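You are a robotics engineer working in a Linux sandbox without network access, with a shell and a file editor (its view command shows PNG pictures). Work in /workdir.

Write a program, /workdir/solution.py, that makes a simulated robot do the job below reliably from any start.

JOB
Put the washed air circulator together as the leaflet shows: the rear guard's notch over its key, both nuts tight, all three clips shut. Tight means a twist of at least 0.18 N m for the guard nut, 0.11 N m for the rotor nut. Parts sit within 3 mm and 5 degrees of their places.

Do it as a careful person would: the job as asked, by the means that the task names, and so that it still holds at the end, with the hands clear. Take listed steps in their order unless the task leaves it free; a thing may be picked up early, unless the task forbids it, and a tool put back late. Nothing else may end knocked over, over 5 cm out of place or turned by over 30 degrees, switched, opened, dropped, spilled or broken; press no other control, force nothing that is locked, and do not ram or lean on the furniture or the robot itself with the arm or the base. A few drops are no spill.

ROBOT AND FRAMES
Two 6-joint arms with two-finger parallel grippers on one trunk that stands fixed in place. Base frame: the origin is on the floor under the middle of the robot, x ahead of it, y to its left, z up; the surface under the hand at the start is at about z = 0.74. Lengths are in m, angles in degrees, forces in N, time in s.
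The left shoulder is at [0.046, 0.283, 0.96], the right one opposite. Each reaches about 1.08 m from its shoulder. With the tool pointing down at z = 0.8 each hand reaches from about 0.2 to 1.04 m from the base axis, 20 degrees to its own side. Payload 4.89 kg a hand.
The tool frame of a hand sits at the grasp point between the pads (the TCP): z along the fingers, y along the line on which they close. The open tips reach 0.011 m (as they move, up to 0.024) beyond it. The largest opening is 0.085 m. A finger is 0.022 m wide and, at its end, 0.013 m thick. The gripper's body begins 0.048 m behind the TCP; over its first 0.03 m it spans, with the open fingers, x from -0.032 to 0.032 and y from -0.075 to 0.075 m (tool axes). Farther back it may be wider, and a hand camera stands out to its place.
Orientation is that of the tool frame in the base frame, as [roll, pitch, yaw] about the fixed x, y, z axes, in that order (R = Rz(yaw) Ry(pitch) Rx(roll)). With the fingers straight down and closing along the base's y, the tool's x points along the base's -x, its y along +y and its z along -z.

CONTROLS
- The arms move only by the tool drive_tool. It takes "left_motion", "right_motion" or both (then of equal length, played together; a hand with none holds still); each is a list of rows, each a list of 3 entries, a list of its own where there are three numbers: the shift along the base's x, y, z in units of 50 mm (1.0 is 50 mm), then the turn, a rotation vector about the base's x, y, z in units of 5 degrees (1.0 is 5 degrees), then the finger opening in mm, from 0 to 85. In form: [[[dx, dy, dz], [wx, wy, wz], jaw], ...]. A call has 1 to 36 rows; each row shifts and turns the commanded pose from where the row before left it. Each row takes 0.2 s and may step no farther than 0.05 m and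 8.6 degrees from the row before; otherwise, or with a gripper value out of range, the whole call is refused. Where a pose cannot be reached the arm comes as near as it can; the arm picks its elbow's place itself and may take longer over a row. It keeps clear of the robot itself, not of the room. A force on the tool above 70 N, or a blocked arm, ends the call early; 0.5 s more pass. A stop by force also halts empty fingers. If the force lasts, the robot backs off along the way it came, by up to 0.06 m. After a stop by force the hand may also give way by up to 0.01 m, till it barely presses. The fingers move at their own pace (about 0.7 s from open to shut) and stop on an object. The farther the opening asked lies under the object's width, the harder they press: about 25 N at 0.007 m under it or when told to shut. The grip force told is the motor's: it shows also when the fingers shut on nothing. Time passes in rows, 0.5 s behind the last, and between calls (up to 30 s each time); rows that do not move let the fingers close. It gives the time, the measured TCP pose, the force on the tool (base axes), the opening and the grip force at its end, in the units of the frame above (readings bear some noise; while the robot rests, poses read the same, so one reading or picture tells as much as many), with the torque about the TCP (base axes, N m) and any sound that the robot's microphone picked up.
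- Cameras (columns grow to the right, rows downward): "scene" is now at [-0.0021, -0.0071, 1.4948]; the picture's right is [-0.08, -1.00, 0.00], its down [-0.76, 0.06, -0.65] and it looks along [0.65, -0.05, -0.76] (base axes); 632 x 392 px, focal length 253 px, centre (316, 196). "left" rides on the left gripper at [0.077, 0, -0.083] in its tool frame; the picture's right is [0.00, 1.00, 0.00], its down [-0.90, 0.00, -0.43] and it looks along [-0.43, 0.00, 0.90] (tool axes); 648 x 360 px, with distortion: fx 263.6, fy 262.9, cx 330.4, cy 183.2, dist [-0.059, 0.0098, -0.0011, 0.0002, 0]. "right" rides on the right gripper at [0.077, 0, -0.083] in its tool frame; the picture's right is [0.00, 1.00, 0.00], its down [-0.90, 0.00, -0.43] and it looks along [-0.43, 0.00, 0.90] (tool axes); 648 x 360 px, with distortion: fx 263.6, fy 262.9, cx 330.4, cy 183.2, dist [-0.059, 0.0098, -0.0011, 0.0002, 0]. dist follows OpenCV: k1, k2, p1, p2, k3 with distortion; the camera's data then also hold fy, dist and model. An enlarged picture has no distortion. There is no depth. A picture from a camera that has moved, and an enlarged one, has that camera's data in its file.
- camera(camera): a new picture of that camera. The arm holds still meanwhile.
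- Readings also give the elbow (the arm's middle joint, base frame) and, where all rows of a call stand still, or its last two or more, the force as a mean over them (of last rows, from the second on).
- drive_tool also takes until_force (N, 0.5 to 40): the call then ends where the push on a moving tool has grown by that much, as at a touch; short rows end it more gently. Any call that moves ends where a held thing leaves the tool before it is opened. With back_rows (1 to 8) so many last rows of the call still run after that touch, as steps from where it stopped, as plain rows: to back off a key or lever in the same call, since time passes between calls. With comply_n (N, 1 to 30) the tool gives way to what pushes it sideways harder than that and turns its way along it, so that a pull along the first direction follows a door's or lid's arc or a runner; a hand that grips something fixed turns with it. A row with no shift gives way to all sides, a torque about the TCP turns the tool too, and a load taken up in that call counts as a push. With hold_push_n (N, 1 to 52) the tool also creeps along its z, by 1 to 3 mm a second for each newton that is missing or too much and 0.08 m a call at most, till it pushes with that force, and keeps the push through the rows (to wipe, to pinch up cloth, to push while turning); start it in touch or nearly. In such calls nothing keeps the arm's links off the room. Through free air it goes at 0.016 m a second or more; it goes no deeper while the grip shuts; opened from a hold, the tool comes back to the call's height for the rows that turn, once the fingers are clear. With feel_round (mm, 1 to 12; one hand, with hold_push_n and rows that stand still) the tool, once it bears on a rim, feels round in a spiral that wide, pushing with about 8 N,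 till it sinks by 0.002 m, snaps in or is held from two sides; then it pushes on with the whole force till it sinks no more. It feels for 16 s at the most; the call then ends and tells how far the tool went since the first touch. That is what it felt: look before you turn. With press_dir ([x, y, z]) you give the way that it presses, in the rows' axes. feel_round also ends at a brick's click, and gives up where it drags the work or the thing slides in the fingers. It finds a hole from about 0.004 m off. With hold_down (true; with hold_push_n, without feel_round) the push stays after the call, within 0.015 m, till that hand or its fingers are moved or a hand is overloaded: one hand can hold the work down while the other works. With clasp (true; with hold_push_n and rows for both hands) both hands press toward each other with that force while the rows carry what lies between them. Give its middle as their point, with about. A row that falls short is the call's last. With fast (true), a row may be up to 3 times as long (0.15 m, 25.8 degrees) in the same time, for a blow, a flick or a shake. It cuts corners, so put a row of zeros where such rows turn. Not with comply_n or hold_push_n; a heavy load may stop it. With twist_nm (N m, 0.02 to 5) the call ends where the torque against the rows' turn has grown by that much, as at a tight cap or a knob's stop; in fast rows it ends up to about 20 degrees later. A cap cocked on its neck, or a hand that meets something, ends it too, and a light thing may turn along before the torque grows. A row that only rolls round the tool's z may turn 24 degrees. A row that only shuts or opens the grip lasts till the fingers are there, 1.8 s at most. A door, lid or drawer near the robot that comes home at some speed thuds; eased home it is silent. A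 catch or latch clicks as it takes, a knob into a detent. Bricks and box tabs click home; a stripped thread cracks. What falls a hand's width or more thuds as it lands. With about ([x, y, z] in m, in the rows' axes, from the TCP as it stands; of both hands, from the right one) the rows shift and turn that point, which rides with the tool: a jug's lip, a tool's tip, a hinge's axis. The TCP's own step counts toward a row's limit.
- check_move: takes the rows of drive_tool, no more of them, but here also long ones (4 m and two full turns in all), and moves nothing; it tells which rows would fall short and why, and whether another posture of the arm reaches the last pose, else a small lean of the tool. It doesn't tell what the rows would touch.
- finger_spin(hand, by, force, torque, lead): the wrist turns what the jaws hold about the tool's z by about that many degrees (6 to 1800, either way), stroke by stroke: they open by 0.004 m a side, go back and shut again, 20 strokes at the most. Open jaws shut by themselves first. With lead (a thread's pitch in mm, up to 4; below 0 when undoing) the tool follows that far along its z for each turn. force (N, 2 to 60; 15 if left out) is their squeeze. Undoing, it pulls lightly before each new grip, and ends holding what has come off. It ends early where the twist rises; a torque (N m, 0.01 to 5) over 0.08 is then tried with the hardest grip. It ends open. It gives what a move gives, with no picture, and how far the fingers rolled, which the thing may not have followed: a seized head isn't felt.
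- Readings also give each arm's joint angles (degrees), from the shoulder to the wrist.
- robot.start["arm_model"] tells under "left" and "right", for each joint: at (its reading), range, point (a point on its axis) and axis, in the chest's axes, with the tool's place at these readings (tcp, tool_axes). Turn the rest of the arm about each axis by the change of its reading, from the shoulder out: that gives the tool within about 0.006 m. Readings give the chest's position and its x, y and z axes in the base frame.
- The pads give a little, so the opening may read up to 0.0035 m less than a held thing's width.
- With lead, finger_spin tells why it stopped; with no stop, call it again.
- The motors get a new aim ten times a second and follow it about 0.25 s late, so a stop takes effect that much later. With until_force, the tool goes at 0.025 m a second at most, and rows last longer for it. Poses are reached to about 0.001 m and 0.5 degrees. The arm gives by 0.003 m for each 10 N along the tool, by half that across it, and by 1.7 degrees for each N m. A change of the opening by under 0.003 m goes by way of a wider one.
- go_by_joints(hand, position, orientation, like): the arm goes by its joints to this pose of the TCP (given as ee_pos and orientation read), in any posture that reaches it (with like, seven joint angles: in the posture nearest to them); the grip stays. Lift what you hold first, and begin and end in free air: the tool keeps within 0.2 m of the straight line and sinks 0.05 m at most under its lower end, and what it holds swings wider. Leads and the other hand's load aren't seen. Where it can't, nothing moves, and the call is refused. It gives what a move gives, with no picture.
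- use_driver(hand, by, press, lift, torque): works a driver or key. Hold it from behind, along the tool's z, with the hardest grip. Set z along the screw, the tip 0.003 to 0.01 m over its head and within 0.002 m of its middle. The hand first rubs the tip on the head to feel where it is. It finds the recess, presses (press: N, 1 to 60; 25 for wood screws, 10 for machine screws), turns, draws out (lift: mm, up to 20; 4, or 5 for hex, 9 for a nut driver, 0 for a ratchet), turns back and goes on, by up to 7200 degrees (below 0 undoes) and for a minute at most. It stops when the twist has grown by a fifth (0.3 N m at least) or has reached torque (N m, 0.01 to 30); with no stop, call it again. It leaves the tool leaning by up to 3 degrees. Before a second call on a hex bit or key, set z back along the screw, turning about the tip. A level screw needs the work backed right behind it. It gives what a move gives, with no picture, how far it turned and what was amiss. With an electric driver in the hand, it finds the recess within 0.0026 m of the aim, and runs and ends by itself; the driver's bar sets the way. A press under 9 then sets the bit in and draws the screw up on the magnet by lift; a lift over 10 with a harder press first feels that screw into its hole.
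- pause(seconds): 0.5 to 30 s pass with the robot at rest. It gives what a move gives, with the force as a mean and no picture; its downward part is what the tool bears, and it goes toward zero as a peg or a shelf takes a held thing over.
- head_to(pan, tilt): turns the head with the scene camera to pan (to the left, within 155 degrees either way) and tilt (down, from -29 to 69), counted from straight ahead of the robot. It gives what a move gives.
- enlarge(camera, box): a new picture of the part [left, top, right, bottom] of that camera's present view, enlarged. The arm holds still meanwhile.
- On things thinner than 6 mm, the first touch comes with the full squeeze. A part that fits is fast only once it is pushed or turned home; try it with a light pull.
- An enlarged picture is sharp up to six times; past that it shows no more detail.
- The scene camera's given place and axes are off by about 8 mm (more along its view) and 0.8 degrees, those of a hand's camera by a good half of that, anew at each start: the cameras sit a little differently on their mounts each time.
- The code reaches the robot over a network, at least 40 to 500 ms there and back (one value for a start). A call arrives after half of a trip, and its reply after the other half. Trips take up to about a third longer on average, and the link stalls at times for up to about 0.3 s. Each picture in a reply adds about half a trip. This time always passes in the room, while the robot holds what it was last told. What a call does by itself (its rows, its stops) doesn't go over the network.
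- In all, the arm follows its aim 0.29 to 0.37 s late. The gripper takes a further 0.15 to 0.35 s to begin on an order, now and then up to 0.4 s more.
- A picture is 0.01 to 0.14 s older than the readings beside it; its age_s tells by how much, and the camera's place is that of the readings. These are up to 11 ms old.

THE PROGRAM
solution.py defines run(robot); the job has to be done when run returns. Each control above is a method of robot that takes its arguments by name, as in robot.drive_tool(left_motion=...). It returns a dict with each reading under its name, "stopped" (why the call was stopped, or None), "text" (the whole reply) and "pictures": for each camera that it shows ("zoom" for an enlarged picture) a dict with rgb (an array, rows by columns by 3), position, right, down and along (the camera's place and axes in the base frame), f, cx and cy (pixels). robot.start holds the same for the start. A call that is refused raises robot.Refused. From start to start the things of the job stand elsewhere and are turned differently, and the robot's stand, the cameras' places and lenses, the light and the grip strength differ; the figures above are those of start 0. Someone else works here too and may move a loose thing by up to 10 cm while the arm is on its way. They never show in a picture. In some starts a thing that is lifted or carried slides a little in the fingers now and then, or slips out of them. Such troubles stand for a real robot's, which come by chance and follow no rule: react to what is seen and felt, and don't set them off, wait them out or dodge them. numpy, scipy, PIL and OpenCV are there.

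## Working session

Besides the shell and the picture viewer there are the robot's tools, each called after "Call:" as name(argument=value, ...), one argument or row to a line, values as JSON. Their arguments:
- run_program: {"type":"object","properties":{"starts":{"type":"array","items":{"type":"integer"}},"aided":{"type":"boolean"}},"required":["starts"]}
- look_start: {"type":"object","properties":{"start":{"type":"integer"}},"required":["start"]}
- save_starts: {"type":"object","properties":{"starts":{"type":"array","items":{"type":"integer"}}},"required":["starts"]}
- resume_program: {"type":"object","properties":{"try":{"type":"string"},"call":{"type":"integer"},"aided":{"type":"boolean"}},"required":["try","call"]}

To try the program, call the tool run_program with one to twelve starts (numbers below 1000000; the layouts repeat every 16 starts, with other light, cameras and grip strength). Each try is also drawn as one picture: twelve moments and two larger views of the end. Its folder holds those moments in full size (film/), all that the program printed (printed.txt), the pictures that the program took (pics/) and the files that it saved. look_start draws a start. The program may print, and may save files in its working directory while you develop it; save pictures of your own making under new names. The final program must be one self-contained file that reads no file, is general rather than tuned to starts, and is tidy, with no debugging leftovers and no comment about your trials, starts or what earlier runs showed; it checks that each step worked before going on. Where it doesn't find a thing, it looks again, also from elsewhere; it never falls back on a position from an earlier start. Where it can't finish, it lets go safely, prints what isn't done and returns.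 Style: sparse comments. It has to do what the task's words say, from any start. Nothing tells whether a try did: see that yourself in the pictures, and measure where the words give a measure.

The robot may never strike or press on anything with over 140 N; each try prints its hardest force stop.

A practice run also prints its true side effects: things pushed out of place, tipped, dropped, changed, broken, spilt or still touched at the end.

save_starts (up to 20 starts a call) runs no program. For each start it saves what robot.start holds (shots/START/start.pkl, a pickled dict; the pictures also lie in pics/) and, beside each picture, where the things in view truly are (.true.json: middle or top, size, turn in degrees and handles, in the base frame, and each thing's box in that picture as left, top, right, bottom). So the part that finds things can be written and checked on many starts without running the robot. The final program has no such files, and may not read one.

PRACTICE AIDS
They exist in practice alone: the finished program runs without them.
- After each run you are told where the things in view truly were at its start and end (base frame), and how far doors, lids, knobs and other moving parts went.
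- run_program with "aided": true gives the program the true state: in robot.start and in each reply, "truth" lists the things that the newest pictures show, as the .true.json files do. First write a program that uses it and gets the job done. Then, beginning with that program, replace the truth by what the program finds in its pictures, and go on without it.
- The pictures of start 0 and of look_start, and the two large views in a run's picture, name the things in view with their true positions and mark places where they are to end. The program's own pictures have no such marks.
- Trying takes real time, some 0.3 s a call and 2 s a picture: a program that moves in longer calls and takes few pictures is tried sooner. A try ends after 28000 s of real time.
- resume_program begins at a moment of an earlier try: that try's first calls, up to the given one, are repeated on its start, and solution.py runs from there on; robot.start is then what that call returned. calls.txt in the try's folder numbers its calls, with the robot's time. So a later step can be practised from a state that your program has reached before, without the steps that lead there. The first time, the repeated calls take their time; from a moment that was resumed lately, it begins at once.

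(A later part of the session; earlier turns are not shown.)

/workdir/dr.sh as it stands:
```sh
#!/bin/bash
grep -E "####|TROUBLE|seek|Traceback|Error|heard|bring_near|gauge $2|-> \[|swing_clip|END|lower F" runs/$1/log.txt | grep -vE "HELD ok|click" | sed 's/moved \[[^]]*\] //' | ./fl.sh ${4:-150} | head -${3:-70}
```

```bash
cd /workdir; sed -n 1,360p src/e_job.py
```

```text
# ---------------------------------------------------------------- the job

STATIONS = [(0.48, 0.25, 1.25, 0), (0.64, 0.16, 1.25, 10), (0.74, 0.3, 1.22, 10)]
AROUND = [dict(yaws=[0]), dict(yaws=[-100]), dict(yaws=[-30], leans=range(25, 56, 5), ways=[-60, -45, -30]),
          dict(yaws=[30], leans=range(25, 56, 5), ways=[60, 45, 30]), dict(yaws=[100])]
TABLE_PLAY = (0.015, 0.015, 0, 0, 0, 0)
FAN_PLAY = (0.004, 0.004, 0.012, 0, 0, 0)
STAND_OFF = 0.07
HOVER = 0.197
AWKWARD = 50.0
TRIES = 9


class Job:
    def __init__(self, robot):
        self.robot, self.room = robot, Room()
        self.arms = [Arm(robot, name, self.room) for name in ("left", "right")]
        self.motor, self.leaflet, self.hazard = Motor(), Leaflet(), Hazard()
        self.parts = [RearGuard(), GuardNut(), Rotor(), RotorNut(), FrontGuard()]
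        self.rear, self.guard_nut, self.rotor, self.rotor_nut, self.front = self.parts
        self.room.things = [self.motor, self.leaflet, *self.parts, self.hazard]
        self.fan = [self.motor]
        self.unsafe_places = []

    def use(self, arm):
        for other in self.arms:
            if other is not arm:
                other.park()
        self.arm = arm
        return arm

    # ------------------------------------------------------------ finding and measuring

    def survey(self):
        views = []
        for arm in self.arms:
            arm.park()
        for x, y, z, lean in STATIONS:
            for arm in self.arms:
                arm.travel([x, y * arm.side, z], tool_axes(0.0, lean, 0.0))
                views.append(arm.camera.shoot())
        return views

    def candidates(self, template, views, skip, count=3):
        """The likeliest places on the table for a template; known things other than those skipped hide the view."""
        hidden = [hull for other in self.room.placed([*skip, self.hazard]) for hull in other.hulls(0.003)]
        chart = Chart(views, hidden)
        peaks = chart.peaks(chart.score(template), count, max(0.04, skip[0].radius))
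        return [p for score, p in peaks if score > 0.08]

    def stray_places(self, part, views):
        """The likeliest places, at any height, for a part that has fallen."""
        template = [patch for patch in part.template if patch[0] != "plain"]
        hidden, peaks, places = self.leaflet.hulls(0.003), [], []
        for level in TABLE + np.arange(0.0, 0.2, 0.012):
            chart = Chart(views, hidden, level=level, witnesses=2.5)
            peaks += chart.peaks(chart.score(template))
        for score, p in sorted(peaks, key=lambda peak: -peak[0]):
            if score > 0.05 and all(norm(p - other) > 0.04 for other in places):
                places.append(p)
        return places[:3]

    def get_bearings(self):
        """Finds everything on the table and corrects both cameras' mounts."""
        views = [View(arm.camera, arm.camera.first) for arm in self.arms]
        for thing in self.room.things:
            thing.p, thing.R = None, np.eye(3)
        for arm in self.arms:
            arm.move([*arm.p[:2], max(arm.p[2], TABLE + 0.42)])
        views += self.survey()
        self.find_motor(views)
        for arm in self.arms:
            self.calibrate(arm)
        if not self.leaflet.locate(views):
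            raise Trouble("the leaflet was not found")
        self.leaflet.home = self.leaflet.p
        for part in (self.front, self.rotor, self.rear, self.guard_nut, self.rotor_nut):
            part.p = next(iter(self.candidates(part.template, views, [part], 1)), None)
        for part in self.parts:
            self.find(part, views)
            part.first_seen = part.p

    def find_motor(self, views):
        """Also takes the table's colour round the motor as each camera's grey, and finds the leaflet roughly."""
        own = [[view for view in views if view.camera is arm.camera] for arm in self.arms]
        for arm, seen in zip(self.arms, own):
            arm.camera.grey = np.median([view.rgb for view in seen], (0, 1, 2)).astype(np.float32)
        places = self.candidates(self.motor.template, views, [self.motor], 1)
        if not places:
            raise Trouble("the motor was not found")
        self.motor.p = places[0]
        for arm, seen in zip(self.arms, own):
            arm.camera.grey = table_colour(seen, self.motor.p)
        for view in views:
            view.layers.clear()
        if not self.leaflet.locate(views):
            raise Trouble("the leaflet was not found")

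    def circle(self, arm, target, depth):
        """Takes the arm's camera round a point, and stops at each place."""
        self.use(arm)
        for options in AROUND:
            cost, p, R = arm.sight(target, np.array([0.0, 0.0, depth]), **options)
            if np.isfinite(cost):
                arm.travel(p, R, jaw=85)
                yield arm.camera

    def calibrate(self, arm):
        """Measures the bare motor, its key and the camera's mount from several sides."""
        motor = self.motor
        views = [camera.enlarge(motor.outline(0.012)) for camera in self.circle(arm, motor.p + 0.125 * UP, 0.12)]
        if len(views) < 3:
            raise Trouble("the motor cannot be seen from enough sides")
        p, _, shares, fix = fit(views, motor.edges[:2], motor.p, motor.R, reach=0.016, calibrate=True)
        if shares.min() < 0.5:
            raise Trouble("the motor is not where it was")
        arm.camera.fix = fix
        motor.p = fit(views, motor.edges, p, motor.R, reach=0.002)[0]
        if not motor.find_key(views):
            raise Trouble("the motor's key was not found")

    def at_fan(self, part):
        return part.p[2] > TABLE + 0.08

    def is_astray(self, part):
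        """Whether the part lies askew, or on something away from the shaft."""
        return tilt_of(part.R) > 8 or part.p[2] > TABLE + 0.006 and norm((part.p - self.motor.p)[:2]) > 0.015

    def glance(self, part, swing=15.0):
        """Measures a part from where the hand is."""
        view = self.arm.camera.enlarge(part.outline(0.016))
        if self.at_fan(part):
            return part.gauge(view, FAN_PLAY, part.fan_doubt, swing=swing)
        return part.gauge(view, TABLE_PLAY, ON_TABLE, swing=swing)

    def look_at(self, target, spot):
        """Brings the camera that suits best to where the target is at this spot of its tool frame."""
        choices = [(arm, *arm.sight(target, spot)) for arm in self.arms]
        arm, cost, p, R = min(choices, key=lambda choice: choice[1] + 10 * (choice[0] is not self.arm))
        if np.isfinite(cost):
            self.use(arm).travel(p, R, jaw=85)
        return np.isfinite(cost)

    def inspect(self, part):
        middle = part.p + part.height / 2 * UP
        spots = (part.spot + [0, 0, back] for back in (0, 0.09, 0.18, 0.27))
        seen = any(itertools.islice((self.glance(part, 180.0) for spot in spots if self.look_at(middle, spot)), 2))
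        if seen and self.at_fan(part) and self.is_astray(part):
            return self.inspect_stray(part)
        return seen

    def inspect_stray(self, part):
        """Measures a part that may lie askew from several sides."""
        middle = part.p + part.height / 2 * UP
        depth = max(part.spot[2] + 0.04, 0.0 if self.hazard.p is None else TABLE + 0.32 - middle[2])
        if not self.look_at(middle, np.array([0.0, 0.0, depth])):
            return False
        found = part.seek([camera.enlarge(part.outline(0.025)) for camera in self.circle(self.arm, middle, depth)])
        if not self.at_fan(part) and not self.is_astray(part):
            part.p, part.R = on_table(part.p), spin(part.yaw)
        return found

    def outlooks(self, near):
        """Sets of pictures: from over a place, from round it, then of the whole table."""
        if near is not None:
            near = on_table(near)
            if self.look_at(near, np.array([0.0, 0.0, 0.36])):
                yield [self.arm.camera.shoot()]
            yield [camera.shoot() for camera in self.circle(self.arm, near, 0.3)]
        yield self.survey()

    def find(self, part, views=None):
        near = part.p
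        if near is not None and self.inspect(part):
            return
        part.p = None
        for views in itertools.chain([views] if views else [], self.outlooks(near)):
            for p in self.candidates(part.template, views, [part]):
                part.p, part.R = p, np.eye(3)
                if self.inspect(part):
                    return
            for p in self.stray_places(part, views) if len(views) > 2 else ():
                part.p, part.R = p, np.eye(3)
                if self.inspect_stray(part):
                    return
            part.p = None
        raise Trouble(f"the {part.name} was not found")

    def mark(self):
        """The piece by which the fan is measured."""
        return next(thing for thing in (self.front, self.rear, self.motor) if thing in self.fan)

    def centre_fan(self, p):
        for thing in self.fan:
            thing.p = np.append(p[:2], thing.p[2])

    def gauge_fan(self, hidden=(), swing=15.0):
        """Measures the fan from where the hand is; gives the picture, or None if the fan is not there."""
        mark = self.mark()
        view = self.arm.camera.enlarge((self.rear if mark is self.front else mark).outline(0.016)).hide(hidden)
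        if not mark.gauge(view, TABLE_PLAY, ON_TABLE, swing=swing):
            return None
        self.centre_fan(mark.p)
        if mark is self.front:
            self.rear.follow_clips(view, swing)
        return view

    def inspect_fan(self, swing=15.0):
        mark = self.mark()
        spot = mark.spot if mark is self.motor else self.rear.spot
        return self.gauge_fan(swing=swing) if self.look_at(self.motor.p + 0.13 * UP, spot) else None

    def find_fan(self):
        bare = self.mark() is self.motor
        template = self.motor.template if bare else self.rear.on_motor
        before = self.motor.p
        searches = (self.candidates(template, views, self.fan) for views in self.outlooks(before))
        for p in itertools.chain([before], itertools.chain.from_iterable(searches)):
            self.centre_fan(p)
            if self.inspect_fan(60.0):
                break
            self.centre_fan(before)
        else:
            return False
        if bare:
            with contextlib.suppress(Trouble):
                self.calibrate(self.arm)
        return not bare or self.motor.knows_key()

    def check_fan(self):
        """Measures the fan past the side of the load."""
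        arm, target = self.arm, self.motor.p + 0.13 * UP
        middle, aside = arm.load.in_hand[0][1], 1.5 * arm.load.radius + 0.05
        spots = [np.array([0.0, y, 0.19]) for y in (middle - aside, middle + aside) if abs(y) < 0.21]
        for cost, p, R in sorted((arm.sight(target, spot) for spot in spots), key=lambda c: c[0]):
            if np.isfinite(cost):
                arm.travel(p, R)
                if self.gauge_fan(arm.load.hulls(0.004)):
                    break
        else:
            raise Trouble("the fan is not seen where it was")
        if self.mark() is self.motor and not self.motor.knows_key():
            raise Trouble("the motor has moved and its key may have turned")

    def check_hold(self):
        """Measures how the load sits in the fingers."""
        arm, part = self.arm, self.arm.load
        if not arm.holds():
            raise Trouble(f"the {part.name} has left the fingers")
        closing = unit(arm.R[:, 1] * [1, 1, 0])
        frame = np.c_[np.cross(closing, UP), closing, UP]
        pinch = arm.p + (fingertip(arm.gap) - 0.008) * arm.R[:, 2]
        if part.gauge(arm.camera.enlarge(part.outline()), part.hold_play, part.hold_doubt, frame, pinch):
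            arm.take(part)

    # ------------------------------------------------------------ picking up and setting down

    def grip_poses(self, part, p, R):
        """Tool poses for each of the part's grips (rows) at each turn that it allows (columns)."""
        own_p, own_R, _ = part.grips()
        axes = R @ spin(part.turns)
        return p + np.einsum("tij,gj->gti", axes, own_p), axes[None] @ own_R[:, None]

    def grip_cost(self, arm, p, R, jaw, touching):
        options = dict(gap=jaw / 1000, touching=touching, with_load=False)
        cost = arm.cost(p, R, **options) + 0.3 * arm.cost(p - STAND_OFF * R[..., 2], R, **options)
        lowest = p[..., 2] - abs(R[..., 2, :]) @ [0.011, jaw / 2000 + 0.006, fingertip(jaw / 1000)]
        return np.where(lowest > TABLE + 0.001, cost, np.inf)

    def seat_pose(self, part):
        return self.motor.p + part.rest * UP, self.motor.R if part is self.rear else np.eye(3)

    def plan_grip(self, part, target, upright=False):
        """The cost, the arm and the grip that suit both picking the part up and setting it down at the target."""
        def costs(arm, p, R):
            touching = [part, self.rear, *self.fan] if p[2] > TABLE + 0.08 else [part]
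            with part.imagined_at(p, R):
                return self.grip_cost(arm, *self.grip_poses(part, p, R), part.jaw, touching)

        dislike = part.grips()[2]
        dislike = np.where(upright & (dislike > 0), np.inf, dislike)
        axes = self.grip_poses(part, part.p, part.R)[1]
        shunned = sum(4 * np.maximum(35 - angle_between(axes, R), 0) for R in part.blocked)
        choices = []
        for arm in self.arms:
            cost = costs(arm, part.p, part.R) + shunned + (costs(arm, *target).min(1) + dislike)[:, None]
            choices.append((cost.min() + 5 * (arm is not self.arm), arm, np.unravel_index(cost.argmin(), cost.shape)))
        return min(choices, key=lambda choice: choice[0])

    def can_take(self, part, target):
        return np.isfinite(self.plan_grip(part, target)[0])

    def approach(self, part, target, upright=False):
        """Brings the open fingers round the part, after a look from just above it."""
        for _ in range(3):
            cost, arm, index = self.plan_grip(part, target, upright)
            if not np.isfinite(cost):
                raise Trouble(f"the {part.name} is out of reach")
            planned, R = (pose[index] for pose in self.grip_poses(part, part.p, part.R))
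            self.use(arm).travel(planned - STAND_OFF * R[:, 2], R, jaw=part.jaw)
            if not self.glance(part):
                raise Trouble(f"the {part.name} is not where it was")
            p, R = (pose[index] for pose in self.grip_poses(part, part.p, part.R))
            if norm(p - planned) < 0.004:
                break
        arm.move(p - 0.045 * R[:, 2], R)
        if not arm.move(p, R, step=0.004, until_force=3) and norm(arm.p - p) > 0.003:
            part.blocked.append(R)
            raise Trouble(f"the hand met something at the {part.name}")
        return arm

    def pick(self, part, target):
        arm = self.approach(part, target)
        arm.grip(0)
        if abs(arm.gap - part.width) > 0.004:
            raise Trouble(f"the fingers did not close on the {part.name}")
        arm.take(part)
        if not self.at_fan(part) and not self.is_astray(part):
            part.home = part.p
        if not (self.hover() if self.at_fan(part) else arm.lift(0.03)):
            raise Trouble(f"the {part.name} did not lift")
        self.check_hold()

    def hover(self):
        """Takes the load straight up off the fan."""
        arm = self.arm
        rise = max(TABLE + HOVER - arm.load.outline(0.0)[:, 2].min(), 0.005)
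        return arm.move(arm.p + rise * UP, step=0.005, until_force=8)

    def retreat(self):
        arm = self.arm
        arm.move(arm.p - STAND_OFF * arm.R[:, 2], step=0.02)

    def let_go(self):
        arm = self.arm
        jaw = arm.load.jaw
        arm.leave()
        arm.grip(jaw)
        self.retreat()

    def easiest_turn(self, p, R, touching, change=0.0):
        """The turn of the load about its axis that suits the arm best, if possible so far from the present one."""
        arm, part = self.arm, self.arm.load
        axes = R @ spin(np.arange(0.0, 360.0, 5.0))
        q, R = arm.holding(p, axes)
        swing = angle_between(R, arm.R)
        cost = self.grip_cost(arm, q, R, part.jaw, touching) + 0.3 * arm.cost(q + 0.03 * UP, R, 0, touching=touching)
        return axes[(cost + 0.03 * swing + 0.5 * np.maximum(change - swing, 0)).argmin()]

    def set_down(self, place, R):
        """Sets the load down on the table; at a new place it lets go only after a touch."""
        arm, part = self.arm, self.arm.load
        R = self.easiest_turn(place, R, [part])
        arm.travel(*arm.holding(place + 0.03 * UP, R))
        self.check_hold()
        if arm.move(*arm.holding(place - 0.003 * UP, R), step=0.003, until_force=3) and place is not part.home:
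            self.unsafe_places.append(place)
            raise Trouble(f"no table was felt under the {part.name}")
        self.let_go()
```

```bash
cd /workdir; sed -n 361,720p src/e_job.py; cat dev/spy.py
```

```text
        part.p, part.R = place, R

    # ------------------------------------------------------------ making room

    def effort(self, part):
        """What it will cost to mount the part from where it lies, once the rear guard is on."""
        with self.rear.imagined_at(*self.seat_pose(self.rear)):
            return self.plan_grip(part, self.seat_pose(part))[0]

    def free_place(self, part):
        """A bare spot of the table from which the part is easy to mount."""
        chart = Chart(self.survey(), cell=0.01)
        bare = chart.score([("plain", disc(0, part.radius + 0.04, 0.0), 0, 0.95)])[::4, ::4] > 0.99
        places = np.c_[chart.xy[::4, ::4][bare], np.full(bare.sum(), TABLE)]
        room = self.room.clearance(places[:, None] + 0.01 * UP, part.radius, [part], table=False)
        for unsafe in self.unsafe_places:
            room[norm(places - unsafe) < 0.1] = 0
        stretch = np.min([abs(norm(places - arm.base) - 0.65) for arm in self.arms], 0)
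        rank = norm(places - self.motor.p) + 2 * stretch - 3 * np.minimum(room, 0.12)
        for place in places[np.argsort(np.where(room > 0.03, rank, np.inf))[:min(12, (room > 0.03).sum())]]:
            with part.imagined_at(place, spin(part.yaw)):
                if self.effort(part) < 0.6 * AWKWARD:
                    return part.p, part.R
        raise Trouble(f"there is no free place for the {part.name}")

    def move_leaflet(self, goal):
        leaflet = self.leaflet
        for _ in range(3):
            if norm(goal - leaflet.p) < 0.012:
                return
            points, axes = leaflet.grips()
            costs = np.array([self.grip_cost(arm, points, axes, 60, [leaflet]) for arm in self.arms])
            if not np.isfinite(costs.min()):
                break
            side, flip = np.unravel_index(costs.argmin(), costs.shape)
            arm, p, R = self.use(self.arms[side]), points[flip], axes[flip]
            arm.travel(p - STAND_OFF * R[:, 2], R, jaw=60)
            if arm.move(p, R, step=0.004, until_force=2):
                arm.grip(0)
                there = p + goal - leaflet.p
                if 0.0015 < arm.gap < 0.007 and arm.move(p + 0.007 * UP, R, step=0.002):
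                    arm.move(there + 0.007 * UP, R, step=0.004, until_force=8)
                    arm.move([*arm.p[:2], p[2]], R, step=0.002)
                    leaflet.p = leaflet.p + (arm.p - p) * [1, 1, 0]
                arm.grip(60)
            self.retreat()
            leaflet.locate(self.survey())
        if norm(goal - leaflet.p) >= 0.012:
            raise Trouble("the leaflet could not be moved")

    def slide_back(self, part):
        """Draws a part that no grip reaches toward its first place, under the closed fingertips; False if it can't."""
        way = unit(part.first_seen - on_table(part.p))
        lengths = np.arange(0.01, min(0.12, norm(part.first_seen - part.p) + 0.02), 0.01)
        centres = part.p + 0.01 * UP + lengths[:, None, None] * way
        length = 0.01 * np.cumprod(self.room.clearance(centres, part.radius, [part], table=False) > 0.003).sum()
        if length < 0.02 or not way.any() or self.is_astray(part):
            return False
        roll, lean, toward = grid(range(0, 360, 45), (40, 55), part.yaw + np.arange(0, 360, 15))
        flats = (part.flats @ part.R.T)[:, None]
        R = np.tile(tool_axes(toward + roll, lean, toward), (len(flats), 1, 1, 1))
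        lowest_edge = np.clip(-4 * R[..., 2, :], -1, 1) * [0.011, 0.009, 0] + [0, 0, fingertip(0.0)]
        p = part.p + flats - dot(R, lowest_edge[..., None, :])
        costs = np.array([sum(self.grip_cost(arm, p + t * length * way, R, 0, [part]) for t in (0, 0.5, 1))
                          for arm in self.arms])
        askance = norm(flats[..., :2]) + dot(flats, radial(toward))
        costs += 50 * abs(R[..., 2, 1]) - 5 * lean + 1e5 * askance * (part is self.front) - 1500 * flats @ way
        if not np.isfinite(costs.min()):
            return False
        side, *index = np.unravel_index(costs.argmin(), costs.shape)
        arm, p, R = self.use(self.arms[side]), p[tuple(index)], R[tuple(index)]
        arm.travel(p - STAND_OFF * R[:, 2], R, jaw=0)
        arm.move(p + 0.008 * UP, R, step=0.01, until_force=3)
        if not arm.move(p - 0.007 * UP, R, step=0.002, until_force=2):
            arm.slide(length * way)
            part.p = part.p + length * way
        arm.move(arm.p + 0.012 * UP)
        self.retreat()
        self.find(part)
        return True

    def bring_near(self, part):
        """Takes a part to a better place; the leaflet stands aside meanwhile if it is in the arm's way."""
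        leaflet, target = self.leaflet, self.free_place(part)
        if tilt_of(part.R) > 135:
            # The wrist can turn it over only by way of its side.
            target = target[0] + part.radius * UP, turn([0.0, np.pi / 2, 0.0])
        aside = leaflet.home + 0.078 * leaflet.R[:, 1]
        for _ in range(3):
            if self.can_take(part, target):
                break
            with leaflet.imagined_at(aside, leaflet.R):
                helps = self.can_take(part, target)
            if helps or not self.slide_back(part) and leaflet.distance(part.p) < 0.25:
                self.move_leaflet(aside)
        self.pick(part, target)
        self.set_down(*target)
        self.find(part)

    def make_room(self, part):
        if self.effort(part) > AWKWARD:
            self.bring_near(part)
        self.move_leaflet(self.leaflet.home)

    # ------------------------------------------------------------ mounting

    def lower(self, part, R):
        """Lowers the load onto the fan; True once it rests where it should."""
        arm = self.arm

        def pose(height, twist=0.0):
            return arm.holding(self.motor.p + height * UP, R @ spin(twist))

        def seated():
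            return part.p[2] - TABLE < part.rest + 0.002 and tilt_of(part.R) < 3

        arm.travel(*pose(HOVER))
        self.check_hold()
        arm.move(*pose(max(part.entry, SHAFT_TOP) + 0.008), step=0.004)
        if part.entry < SHAFT_TOP:
            if not arm.move(*pose(part.entry + 0.008), step=0.004, until_force=3):
                return False
            self.check_hold()
        arm.move(*pose(part.entry + 0.004), step=0.002)
        if part is self.rear:
            self.ease_on(*pose(part.rest))
            self.check_hold()
            if not seated() and part.p[2] - TABLE < part.rest + 0.004:
                # The plate rests on the key: a small turn each way lets the notch drop over it.
                for twist in (4.0, -4.0, 0.0):
                    arm.move(*pose(part.rest - 0.0005, twist), step=0.002, until_force=2)
                self.check_hold()
            return seated()
        arm.move(*pose(part.rest - 0.002), step=0.002, until_force=3)
        if arm.holds() and not seated():
            arm.feel_in()
            arm.move(arm.p - (part.p[2] - TABLE - part.rest + 0.002) * UP, step=0.002, until_force=3)
        return arm.holds() and seated()

    def ease_on(self, p, R):
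        """Goes down to this pose and gives way to the side that the load is pushed to."""
        arm = self.arm
        free = arm.feel()
        for _ in range(6):
            if arm.move(p, R, step=0.002, until_force=2):
                return
            push = (arm.feel() - free) * [1, 1, 0]
            if norm(push) > 0.7:
                p = p + 0.0007 * unit(push)
                arm.move([*p[:2], arm.p[2] + 0.0005], R)

    def place(self, part):
        for attempt in range(4):
            self.check_fan()
            seat, R = self.seat_pose(part)
            if self.lower(part, R if part is self.rear else self.easiest_turn(seat, R, self.fan, 25.0 * attempt)):
                self.let_go()
                return
            self.hover()
            self.check_hold()
        raise Trouble(f"the {part.name} does not go on")

    def sits(self, part):
        """Whether the part, as last measured, is at its place on the fan."""
        p, R = self.seat_pose(part)
        off = part.p - p
        turned = abs(wrap(part.yaw - yaw_of(R))) if part is self.rear else 0.0
        return norm(off[:2]) < 0.007 and off[2] < 0.0025 and tilt_of(part.R) < 3 and turned < 3

    def mount(self, part):
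        if not self.sits(part):
            if part is self.front and not self.at_fan(part):
                self.open_clips()
            if not self.can_take(part, self.seat_pose(part)):
                self.bring_near(part)
            self.pick(part, self.seat_pose(part))
            self.place(part)
            if not (self.glance(part) and self.sits(part)):
                raise Trouble(f"the {part.name} is not seen at its place")
        self.fan.append(part)
        self.centre_fan(self.mark().p)
        part.R = spin(part.yaw)

    def spin_nut(self, nut, by):
        """Turns the nut and looks at it; True if the twist rose to the nut's torque."""
        arm = self.approach(nut, (nut.p, nut.R), upright=True)
        firm = arm.spin(by=by, lead=nut.pitch if by > 0 else -nut.pitch, torque=nut.twist if by > 0 else 0.4)
        arm.grip(nut.jaw)
        self.retreat()
        if not self.glance(nut):
            raise Trouble(f"the {nut.name} is not seen on the fan")
        return firm

    def tighten(self, nut):
        for _ in range(6):
            if self.spin_nut(nut, 900):
                if nut.p[2] - TABLE < nut.seat + 0.003:
                    return
                self.spin_nut(nut, -900)
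        raise Trouble(f"the {nut.name} is not tight")

    # ------------------------------------------------------------ clips

    def view_clips(self):
        view = self.inspect_fan()
        if not view:
            raise Trouble("the fan is not where it was")
        return view

    def clip_swing(self, view, angle, expected):
        """How far a clip is swung up; where the one view doesn't show what is expected, more are taken."""
        if abs(self.rear.clip_swing([view], angle) - expected) <= (0 if expected else 20):
            return expected
        around = self.circle(self.arm, self.motor.p + 0.14 * UP, 0.22)
        return self.rear.clip_swing([view] + [camera.enlarge(self.rear.outline(0.016)) for camera in around], angle)

    def clip_path(self, angle, swings, lean, flip):
        """Tool poses that take the clip at this angle of the rear guard through these swings about its hinge."""
        way = self.rear.yaw + angle
        R, out, a = tool_axes(way + flip, lean, way), radial(way), np.radians(swings)[:, None]
        tip = self.rear.p + 0.102 * out + 0.0315 * UP + 0.019 * (out * np.cos(a) + UP * np.sin(a))
        return tip - fingertip(0.016) * R[:, 2], np.tile(R, (len(a), 1, 1))

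    def swing_clip(self, angle, start, end):
        choices = []
        for arm, lean, flip in itertools.product(self.arms, range(0, 31, 5), (0, 180)):
            p, R = self.clip_path(angle, np.linspace(start, end, 12), lean, flip)
            cost = self.grip_cost(arm, p, R, 32, self.fan).max() + 2 * lean + 5 * (arm is not self.arm)
            choices.append((cost, arm, p, R))
        cost, arm, p, R = min(choices, key=lambda choice: choice[0])
        if not np.isfinite(cost):
            raise Trouble("a clip is out of reach")
        self.use(arm).travel(p[0] - STAND_OFF * R[0, :, 2], R[0], jaw=32)
        arm.move(p[0] - 0.04 * R[0, :, 2], R[0])
        if arm.move(p[0], R[0], step=0.003, until_force=3):
            arm.grip(14)
            arm.follow(p[1:], R[1:], settle=2)
            arm.grip(32)
        self.retreat()

    def open_clips(self):
        """Swings back any clip that would be in the front guard's way."""
        for _ in range(5):
            view = self.view_clips()
            swing, angle = max((self.clip_swing(view, angle, 0), angle) for angle in CLIP_TURNS)
            if swing < 50:
                return
            self.swing_clip(angle, swing, 5)
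        raise Trouble("a clip is in the front guard's way")

    def shut_clips(self):
        for attempt in range(8):
            view = self.view_clips()
            for angle in np.roll(CLIP_TURNS, attempt):
                hooked = self.rear.is_hooked(view, angle)
                swing = self.clip_swing(view, angle, 90 if hooked else 0)
                if swing < 90 or not hooked:
                    self.swing_clip(angle, min(swing, 70), 88)
                    break
            else:
                return
        raise Trouble("a clip is not shut")

    # ------------------------------------------------------------ the whole

    def empty_hand(self):
        arm, part = self.arm, self.arm.load
        if part:
            arm.drive(arm.still(4))
            off_shaft = norm((part.p - self.motor.p)[:2])
            if arm.holds() and (off_shaft > 0.03 or self.hover()):
                self.set_down(part.home, np.eye(3))
                return
            self.let_go()
            if self.at_fan(part) and not part.is_small and off_shaft < part.radius + 0.11:
                self.hazard.p = on_table(part.p)
            part.p = on_table(part.p) if off_shaft > 0.03 else self.seat_pose(part)[0]
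            part.R = spin(part.yaw)
        elif arm.clearance(arm.p, arm.R) < 0.004:
            arm.grip(min(85.0, max(arm.jaw, 1000 * arm.gap + 16)))
            self.retreat()

    def recover(self, part):
        """Empties the hand, then finds the fan and the part again."""
        self.empty_hand()
        loose = part and part not in self.fan
        seen = loose and part.p is not None and self.at_fan(part) and self.inspect(part)
        fan_known = seen or self.find_fan()
        if loose and not seen:
            self.find(part)
        self.hazard.p = None
        for _ in range(3):
            if loose and self.is_astray(part):
                self.bring_near(part)
                fan_known = self.find_fan()
        if not fan_known:
            raise Trouble("the fan was not found")

    def persist(self, step, part=None):
        for attempt in itertools.count(1):
            try:
                if attempt > 1 and step != self.get_bearings:
                    self.recover(part)
                return step(part) if part else step()
            except Trouble as trouble:
                if attempt >= TRIES:
                    raise
                print(f"Looking again, because {trouble}.")

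    def steps(self):
        return [("finding the parts", self.get_bearings, None),
                *((f"{part.name} within reach", self.make_room, part) for part in self.parts[1:]),
                ("rear guard on", self.mount, self.rear),
                ("guard nut on", self.mount, self.guard_nut),
                ("guard nut tight", self.tighten, self.guard_nut),
                ("rotor on", self.mount, self.rotor),
                ("rotor nut on", self.mount, self.rotor_nut),
                ("rotor nut tight", self.tighten, self.rotor_nut),
                ("front guard on", self.mount, self.front),
                ("clips shut", self.shut_clips, None)]

    def stand_clear(self):
        try:
            self.empty_hand()
            if self.leaflet.home is not None:
                self.move_leaflet(self.leaflet.home)
            for arm in self.arms:
                arm.park()
        except (Trouble, self.robot.Refused) as trouble:
            print(f"Clearing away is not done: {trouble}.")


def run(robot):
    job = Job(robot)
    steps = job.steps()
    try:
        while steps:
            job.persist(*steps[0][1:])
            steps.pop(0)
        print("The air circulator is assembled.")
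    except (Trouble, robot.Refused) as trouble:
        print(f"Stopped, because {trouble}. Not done: {', '.join(step[0] for step in steps)}.")
    job.stand_clear()


# ======== development spy
import pickle as _pk, time as _tm, traceback as _tb, base64 as _b64
_LOG=open('log.txt','w');_S=dict(n=0,clock=0,T={},k=0)
_NM={'motor':'circulator motor','rear guard':'rear wire guard','front guard':'front wire guard'}
np.set_printoptions(precision=1,suppress=True,linewidth=200)
def _log(*a):print(f"{_S['n']:4d} {_S['clock']:6.1f}",*a,file=_LOG,flush=True)
class _Robot:
    def __init__(s,r):
        s._r=r;s.start=r.start;s.Refused=r.Refused
    def __getattr__(s,name):
        f=getattr(s._r,name)
        def g(**k):
            _S['n']+=1;r=f(**k);_S['clock']=r.get('clock',_S['clock'])
            if name in('camera','enlarge'):_S['T']={t['name']:t for t in r.get('truth',[])}
            if 'out of reach' in r['text']:_log('!! TROUBLE short',[l for l in r['text'].split('\n') if 'out of reach' in l])
            if r.get('stopped') or r.get('heard') or name=='finger_spin' or 'hold_push_n' in k:
                h=k.get('hand') or ('left' if 'left_motion' in k else 'right')
                _log('     >',name,{a:b for a,b in k.items() if 'motion' not in a},str(r.get('stopped'))[:170],{a:b for a,b in r.items() if not a.startswith(('left','right','chest','head','text','pict','truth','clock','stopped'))},'z',r[h+'_ee_pos'][2],'gap',r[h+'_finger_gap'],'F',r[h+'_force'])
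            return r
        return g
def _vs(t):
    d=_S['T'].get(_NM.get(t.name,t.name))
    if not d or t.p is None:return ''
    c=t.p+t.R@np.array([-.0095*(t.name=='rear guard'),0,{'motor':.0845,'rear guard':.021}.get(t.name,t.height/2)])
    e=(c-d['centre'])*1e3
    if t.name=='rotor':e=e[2:]
    y=f" dyaw {wrap(t.yaw-d['yaw']+90):.1f}" if t.name in('motor','rear guard') else ''
    return f"| err {e} truetilt {d.get('tilt')}{y}"
def _ti(s,m):Exception.__init__(s,m);_log('!! TROUBLE',m)
Trouble.__init__=_ti
_fit=fit
def fit(*a,**k):
    r=_fit(*a,**k);_S['sh']=r[2];return r
_gauge=Thing.gauge
_feel=Arm.feel
def _fl(a):
    r=_feel(a);_log('     feel',r);return r
Arm.feel=_fl
def _g(self,view,*a,**k):
    p0,R0=self.p,self.R;t0=_tm.process_time();ok=_gauge(self,view,*a,**k)
    _log('   gauge',self.name,'HELD' if self.in_hand else '','ok' if ok else 'FAIL',(_S['sh']*100).astype(int),'p',(self.p-[0,0,TABLE])*1e3,'moved',(self.p-p0)*1e3,f'tilt {tilt_of(self.R):.1f}',_vs(self),f'{_tm.process_time()-t0:.1f}s')
    _pk.dump(dict(n=_S['n'],name=self.name,p0=p0,R0=R0,p=self.p,R=self.R,a=a,k=k,ok=ok,fix=view.camera.fix,grey=view.camera.grey,held=bool(self.in_hand),T=_S['T'],
        view={k:v for k,v in view.__dict__.items() if k not in('camera','layers','rgb')},open=np.packbits(view.layer('open')>.5)),open('gauges.pkl','ab'))
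    return ok
Thing.gauge=_g
def _wrap(name):
    f=getattr(Job,name)
    def g(self,*a,**k):
        _log(name,*[getattr(x,'name',x) for x in a if isinstance(x,(Thing,Arm,int,float,bool))])
        r=f(self,*a,**k)
        if name=='plan_grip':
            R=self.grip_poses(a[0],a[0].p,a[0].R)[1][r[2]];_log('   -> plan',r[1].name,f'lean {tilt_of(-R):.0f} cost {r[0]:.0f}')
        elif name=='calibrate':_log('   -> fix',a[0].camera.fix*1e3,_vs(self.motor))
        elif name in('candidates','stray_places'):_log('   ->',*[(p-[0,0,TABLE])*1e3 for p in r])
        elif name=='free_place':_log('   -> place',r[0]*1e3)
        elif isinstance(r,(bool,np.bool_)):_log('   ->',name,r)
        return r
    setattr(Job,name,g)
for _n in _WRAP:_wrap(_n)
def _state(job):
    return dict(things=[{k:v for k,v in t.__dict__.items()} for t in job.room.things],fan=[job.room.things.index(t) for t in job.fan],
        cams=[{k:(v if k!='first' else dict(v,rgb=None)) for k,v in a.camera.__dict__.items() if k!='arm'} for a in job.arms],arm=job.arms.index(job.arm),jaws=[a.jaw for a in job.arms],
        model=job.robot.start['arm_model'],n=_S['n'])
_steps=Job.steps
def _st(job):
    S=_steps(job);first=0
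    if _RESUME:
        D=_pk.loads(_b64.b64decode(_RESUME));first=D['i'];_S['n']=D['n']
        for t,d in zip(job.room.things,D['things']):t.__dict__.update(d)
        if job.motor.keyed_at is None:job.motor.keyed_at=job.motor.p
        for t in job.parts:
            if t.first_seen is None:t.first_seen=t.p
        job.fan=[job.room.things[i] for i in D['fan']];job.arm=job.arms[D['arm']]
        for a,d,j in zip(job.arms,D['cams'],D['jaws']):a.camera.__dict__.update(d);a.camera.first['rgb']=np.zeros((360,648,3),np.uint8);a.jaw=j
    job._S=S
    return S[first:_LAST]
_persist=Job.persist
def _ps(job,step,part=None):
    i=[k for k,x in enumerate(job._S) if x[1]==step and x[2] is part][0]
    _log('=====',i,job._S[i][0])
    if i==1 or i>3:
        job.arm.drive(job.arm.still(1));_pk.dump(dict(_state(job),i=i),open(f'state{i}.pkl','wb'))
    while _PUSH:
        n,d=_PUSH.pop(0);t=getattr(job,n);home=t.first_seen;t.first_seen=t.p+[*d,0];_log('#### PUSH',n,d)
        try:job.slide_back(t)
        except Trouble:pass
        t.first_seen=home
    _persist(job,step,part)
Job.persist=_ps
_sk=Part.seek
def _s2(s,v):
    _pk.dump(dict(n=_S['n'],name=s.name,p=s.p,T=_S['T'],views=[dict(fix=w.camera.fix,grey=w.camera.grey,jpg=cv2.imencode('.png',w.rgb)[1],open=np.packbits(w.layer('open')>.5),view={k:x for k,x in w.__dict__.items() if k not in('camera','layers','rgb')}) for w in v]),open('seeks.pkl','ab')) if _S.setdefault('sk',[]).append(1) or len(_S['sk'])<9 else 0
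    p=s.p;t=_tm.process_time();r=_sk(s,v);_log('   seek',s.name,len(v),r,(p-[0,0,TABLE])*1e3,'->',(s.p-[0,0,TABLE])*1e3,f'tilt {tilt_of(s.R):.1f}',s.R[:,2]*100,_vs(s),f'{_tm.process_time()-t:.1f}s');return r
Part.seek=_s2
_pl=Job.place
if _RESUME:TRIES=4+len(_DROPS)
def _p2(job,part):
    if _RAND and part.name not in _S and part.name[:_RAND[1]] in _RAND[0]:
        _S[part.name]=1;g=np.random.default_rng(int(part.p[0]*1e6));_DROPS.append((int(g.uniform(10,60+part.radius*800)),int(g.uniform(0,360))))
    if not _DROPS:return _pl(job,part)
    r,a=_DROPS.pop(0);arm=job.arm;seat,R=job.seat_pose(part);R=R if part is job.rear else job.easiest_turn(seat,R,job.fan)
    _log('#### DROP',r,a);arm.travel(*arm.holding(job.motor.p+HOVER*UP+r/1e3*radial(a),R))
    arm.grip(part.jaw+8);arm.drive(arm.still(3));arm.grip(0);raise Trouble('dropped on purpose')
Job.place=_p2
_cs=RearGuard.clip_swing
def _h(s,v,a):
    r=_cs(s,v,a);h=s.p+s.R@spin(a)@CLIP_HINGE
    t=[x['now'] for k,x in _S['T'].items() if 'clip' in k and norm(x['pivot']-h)<.02]
    if len(v)>1 or (t and abs(t[0]-r)>20):_log('     swing',a,len(v),'views',r,'true',t)
    return r
RearGuard.clip_swing=_h
_lf=Arm.lift
def _l2(a,rise):
    p=a.p;r=_lf(a,rise);c=a.clearance(a.p,a.R)
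    if c<.012 or norm((a.p-p)[:2])>.005:_log('     lift',(a.p-p)*1e3,f'room {c*1e3:.1f}')
    return r
Arm.lift=_l2
_gr=Arm.grip
def _g2(a,j):
    _gr(a,j)
    if j<20:_log(f'     grip {j} gap {a.gap*1e3:.1f}')
Arm.grip=_g2
_rt=Arm.route
def _r(a,p,R):
    t=_tm.process_time();w=_rt(a,p,R);t=_tm.process_time()-t
    if t>1:_log(f'     route {len(w)} {t:.1f}s')
    return w
Arm.route=_r
_ll=Leaflet.locate
def _l(s,v):
    r=_ll(s,v);d=_S['T'].get('leaflet')
    _log('     leaflet',r,s.p*1e3 if r else '',((s.p+.0965*s.R[:,1]-d['centre'])[:2]*1e3,round(wrap(s.yaw-d['yaw']),1)) if d and r else '');return r
Leaflet.locate=_l
Job.steps=_st
_run=run
def run(robot):
    r=_Robot(robot)
    if _RESUME:
        D=_pk.loads(_b64.b64decode(_RESUME));r.start=dict(robot.start,arm_model=D['model'],pictures={n:dict(c['first'],rgb=np.zeros((360,648,3),np.uint8)) for n,c in zip(('left','right'),D['cams'])})
    try:_run(r)
    except Exception:
        _log(_tb.format_exc());print(_tb.format_exc()[-600:])
    _log('END')
```

```bash
cd /workdir; cat fl.sh; ./dr.sh 057_start135 "rear guard" 90 170; grep -n -B8 -A6 "no table" runs/057_start135/log.txt | cut -c1-220
```

```text
#!/bin/bash
grep -vE '^ *[0-9]+ +[0-9.]+ (plan_grip|lower|sits|candidates|spin_nut|empty_hand|find_fan|free_place)( |$)' | sed 's/stopped in row/row/; s/ [0-9.]*s$//; s/  */ /g; s/truetilt/tt/; s/; the commanded pose is now the measured one//; s/(\(left\|right\) hand): the force on the tool changed by as much as was asked; the commanded pose now[a-z ]*/FORCE/; s/drive_tool //' | cut -c1-${1:-150}
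 16 20.3 -> [756.8 128.8 0. ]
 38 75.0 -> [ 724. -188. 0.]
 38 75.0 -> [ 940.8 -178.1 0. ]
 38 75.0 -> [806. 426. 0.]
 38 75.0 -> [930.8 156. 0. ]
 38 75.0 -> [979.6 77.3 0. ]
 41 95.8 gauge rear guard ok [100 80 100 93 100 100] p [803.2 424.9 0. ] tilt 0.0 | err [-1.1 -0.8 0. ] tt 0 dyaw 0.2
 57 145.4 gauge rear guard ok [ 84 65 100 93 85 78] p [803.9 424.9 -0. ] tilt 0.0 | err [-0.3 -0.8 -0. ] tt 0 dyaw 0.3
 62 153.0 #### DROP 42 261
 67 169.5 !! TROUBLE dropped on purpose
 72 177.1 !! TROUBLE the motor cannot be seen from enough sides
 75 187.0 gauge rear guard FAIL [ 4 4 8 10 0 33] p [757.1 84.9 0. ] tilt 0.0 | err [-18. 78.4 -30. ] tt 28 dyaw 22.8
 77 193.8 gauge rear guard FAIL [ 8 4 13 10 4 14] p [757.1 84.9 0. ] tilt 0.0 | err [-18. 78.4 -30. ] tt 28 dyaw 22.8
 79 196.0 -> [775.2 10.4 0. ]
 82 207.5 gauge rear guard FAIL [ 9 11 15 10 33 19] p [775.2 10.4 0. ] tilt 0.0 | err [ -5.3 -4.6 -30. ] tt 28 dyaw 87.0
 84 215.4 gauge rear guard FAIL [15 11 16 39 0 33] p [775.2 10.4 0. ] tilt 0.0 | err [ -5.3 -4.6 -30. ] tt 28 dyaw 87.0
 94 243.8 -> [774. 12. 0.]
 97 256.5 gauge rear guard FAIL [12 12 13 29 23 0] p [774. 12. 0.] tilt 0.0 | err [ -6.5 -3. -30. ] tt 28 dyaw 87.0
 99 263.4 gauge rear guard FAIL [16 19 16 47 0 33] p [774. 12. 0.] tilt 0.0 | err [ -6.5 -3. -30. ] tt 28 dyaw 87.0
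 99 263.4 -> [772. 8. 0.] [764.3 16.7 48. ] [822.2 21.5 0. ]
 110 297.6 seek rear guard 5 True [772. 8. 0.] -> [770.3 16.4 27.3] tilt 27.8 [ 3.5 -46.6 88.4] | err [-0.3 0. -0.7] tt 28 dyaw -0.3
 110 297.6 bring_near rear guard
 126 350.4 gauge rear guard ok [73 76 98 93 50 50] p [771. 17.6 27.3] tilt 27.8 | err [ 0.4 1.2 -0.7] tt 28 dyaw -0.0
 135 375.4 !! TROUBLE no table was felt under the rear guard
 155 412.1 gauge rear guard ok [100 86 100 93 85 100] p [802.9 423.7 -0. ] tilt 0.0 | err [-0.8 -0.3 -0. ] tt 0 dyaw 0.1
 157 416.4 gauge rear guard ok [ 92 95 100 93 85 50] p [802.7 424.3 -0. ] tilt 0.0 | err [-1. 0.3 -0. ] tt 0 dyaw 0.3
 176 452.1 gauge rear guard ok [71 82 94 56 85 50] p [762.3 125.7 105.1] tilt 0.2 | err [-1. 0.3 0.1] tt 0 dyaw 0.4
 184 470.5 #### DROP 20 215
 188 483.4 !! TROUBLE dropped on purpose
 197 494.4 gauge rear guard ok [ 98 47 80 39 100 100] p [761.6 125.4 105.1] tilt 0.0 | err [-1.6 -0.1 0.1] tt 0 dyaw 0.4
 203 501.5 -> [1073.9 466.5 0. ] [1016. 372.8 0. ] [1102.7 497.7 0. ]
 225 544.1 -> [712.6 188. 0. ] [1021.5 325.7 0. ] [1014.8 385.9 0. ]
 237 571.7 -> [733.2 114.4 120. ] [743.9 117.5 72. ] [643.8 133. 144. ]
 248 600.0 seek guard nut 5 True [733.2 114.4 120. ] -> [728.9 109.5 108.8] tilt 0.6 [ 0.3 1. 100. ] | err [-1. -0.5 -0.7] tt 179
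 248 600.0 bring_near guard nut
 272 676.3 !! TROUBLE no table was felt under the guard nut
 281 703.2 gauge rear guard ok [100 48 100 64 100 90] p [762.1 125.7 105.1] tilt 0.0 | err [-1.1 0.2 0.1] tt 0 dyaw 0.4
 293 731.8 gauge rear guard ok [ 98 76 98 60 92 100] p [762.2 124.6 105.1] tilt 0.0 | err [-1. -0.9 0.1] tt 0 dyaw 0.5
 306 764.9 END
93- 123  343.0 plan_grip rear guard False
94- 123  343.0    -> plan left lean 38 cost 4
95- 126  350.4    gauge rear guard  ok [73 76 98 93 50 50] p [771.   17.6  27.3] moved [0.7 1.2 0. ] tilt 27.8 | err [ 0.4  1.2 -0.7] truetilt 28 dyaw -0.0 0.4s
96- 129  356.3      grip 0 gap 7.4
97- 130  358.2      lift [ 24.8 -15.8  30.3] room 11.0
98- 131  358.2    gauge rear guard HELD ok [ 84  62 100  93  50  28] p [794.6   3.7  59.6] moved [-1.1  1.9  2.2] tilt 27.4 | err [-0.6  0.5  0.6] truetilt 28 dyaw -0.7 1.4s
99- 131  358.2 set_down
100- 134  370.9    gauge rear guard HELD ok [ 86  89 100  89  75  57] p [760.1 440.2  29. ] moved [-0.1  0.6 -0.5] tilt 0.9 | err [-1.4  0.8 -0.1] truetilt 1 dyaw 0.3 1.4s
101: 135  375.4 !! TROUBLE no table was felt under the rear guard
102- 135  375.4 recover rear guard
103- 135  375.4 empty_hand
104- 136  376.9 set_down
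105- 138  379.2    gauge rear guard HELD ok [83 85 98 93 83 57] p [802.4 425.   32.6] moved [0.1 1.2 2.6] tilt 1.4 | err [-1.3  0.5 -0.3] truetilt 2 dyaw 0.0 1.2s
106- 139  383.8      > drive_tool {'until_force': 3} stopped in row 12 (left hand): the force on the tool changed by as much as was asked; the commanded pose now lies on the row's line, as far along as the tool got {} z 
107- 141  386.8 find_fan
--
185- 261  646.5    -> plan left lean 1 cost 10
186- 261  646.5 plan_grip guard nut False
187- 261  646.5    -> plan left lean 1 cost 10
188- 264  656.5    gauge guard nut  ok [81 63 62] p [728.1 109.5 110.3] moved [-0.9  0.1  1.4] tilt 0.6 | err [-1.9 -0.4  0.8] truetilt 179 0.4s
189- 267  662.8      grip 0 gap 44.8
190- 269  667.0    gauge guard nut HELD ok [94 81 94] p [728.6 112.3 197.6] moved [ 0.6  0.7 -1. ] tilt 0.9 | err [-0.5 -0.6 -0.9] truetilt 179 0.6s
191- 269  667.0 set_down
192- 271  673.0    gauge guard nut HELD ok [94 88 92] p [681.1 320.2  30.5] moved [ 0.7  0.4 -0.9] tilt 0.3 | err [ 0.   0.2 -1. ] truetilt 179 0.4s
193: 272  676.3 !! TROUBLE no table was felt under the guard nut
194- 272  676.3 recover guard nut
195- 272  676.3 empty_hand
196- 273  677.8 set_down
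197- 276  691.7    gauge guard nut HELD ok [84 73 91] p [924.8 154.6  31.5] moved [-1.8 -0.6  0.4] tilt 1.3 | err [-1.1 -0.3 -1. ] truetilt 180 0.4s
198- 277  695.5      > drive_tool {'until_force': 3} stopped in row 12 (left hand): the force on the tool changed by as much as was asked; the commanded pose now lies on the row's line, as far along as the tool got {} z 
199- 279  698.5 find_fan
```

```bash
cd /workdir; tail -32 runs/057_start135/log.txt | cut -c1-330; ls runs/057_start135; cat runs/057_start135/printed.txt
```

```text
 273  677.8 set_down
 276  691.7    gauge guard nut HELD ok [84 73 91] p [924.8 154.6  31.5] moved [-1.8 -0.6  0.4] tilt 1.3 | err [-1.1 -0.3 -1. ] truetilt 180 0.4s
 277  695.5      > drive_tool {'until_force': 3} stopped in row 12 (left hand): the force on the tool changed by as much as was asked; the commanded pose now lies on the row's line, as far along as the tool got {} z 0.7678 gap 0.0448 F [0.8, -0.4, 1.2]
 279  698.5 find_fan
 281  703.2    gauge rear guard  ok [100  48 100  64 100  90] p [762.1 125.7 105.1] moved [ 0.5  0.3 -0. ] tilt 0.0 | err [-1.1  0.2  0.1] truetilt 0 dyaw 0.4 0.4s
 281  703.2    -> find_fan True
 281  703.2 find guard nut
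 283  707.9    gauge guard nut  ok [86 69 61] p [927.3 155.5   0. ] moved [0.7 1.7 0. ] tilt 0.0 | err [-0.7 -0.5  0.5] truetilt 180 0.3s
 283  707.9 sits guard nut
 283  707.9    -> sits False
 283  707.9 plan_grip guard nut
 283  707.9    -> plan left lean 5 cost 26
 283  707.9 plan_grip guard nut False
 283  707.9    -> plan left lean 5 cost 26
 285  711.4    gauge guard nut  ok [83 80 56] p [926.9 155.7   0. ] moved [-0.4  0.2  0. ] tilt 0.0 | err [-1.1 -0.3  0.5] truetilt 180 0.3s
 288  717.7      grip 0 gap 45.8
 289  719.4      lift [14.9  0.7 29.8] room 23.6
 290  719.4    gauge guard nut HELD ok [92 75 85] p [942.8 156.5  30.5] moved [1.  0.  0.7] tilt 0.6 | err [-0.3  0.4  1. ] truetilt 180 0.4s
 293  731.8    gauge rear guard  ok [ 98  76  98  60  92 100] p [762.2 124.6 105.1] moved [ 0.1 -1.1 -0. ] tilt 0.0 | err [-1.  -0.9  0.1] truetilt 0 dyaw 0.5 0.4s
 293  731.8 lower guard nut
 295  737.4    gauge guard nut HELD ok [82 77 96] p [760.6 124.2 197.5] moved [-1.1  0.4 -1. ] tilt 1.4 | err [-1.6  0.3 -0. ] truetilt 180 0.4s
 298  743.0    gauge guard nut HELD ok [90 73 76] p [762.6 124.1 133.4] moved [-0.5  0.4  1.4] tilt 1.5 | err [-2.2  0.1  0.9] truetilt 179 0.5s
 300  746.7      > drive_tool {'until_force': 3} stopped in row 5 (left hand): the force on the tool changed by as much as was asked; the commanded pose now lies on the row's line, as far along as the tool got {} z 0.8908 gap 0.0458 F [0.4, 0.6, -0.3]
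 301  755.4      > drive_tool {'hold_push_n': 6, 'feel_round': 3, 'press_dir': [0, 0, -1]} stopped in row 3 (left hand): it sank and bears again, or is held from two sides; the commanded pose is now the measured one {'the left tool went since the first touch': [-0.0011, 0.0005, -0.0007]} z 0.8764 gap 0.0451 F [1.0, 1.9, 0.9]
 302  756.6    -> lower True
 305  759.5    gauge guard nut  ok [70 90 77] p [760.9 125.9 111.5] moved [-0.5  0.1 -2.9] tilt 0.4 | err [-2.2 -0.1  3. ] truetilt 180 0.3s
 305  759.5 sits guard nut
 305  759.5    -> sits True
 305  759.5 stand_clear
 305  759.5 empty_hand
 305  759.5 move_leaflet
 306  764.9 END
calls.txt
film
film.png
gauges.pkl
log.txt
pics
printed.txt
seeks.pkl
solution.py
state1.pkl
state4.pkl
state5.pkl
state6.pkl
Looking again, because dropped on purpose.
Looking again, because no table was felt under the rear guard.
Looking again, because dropped on purpose.
Looking again, because no table was felt under the guard nut.
The air circulator is assembled.
```

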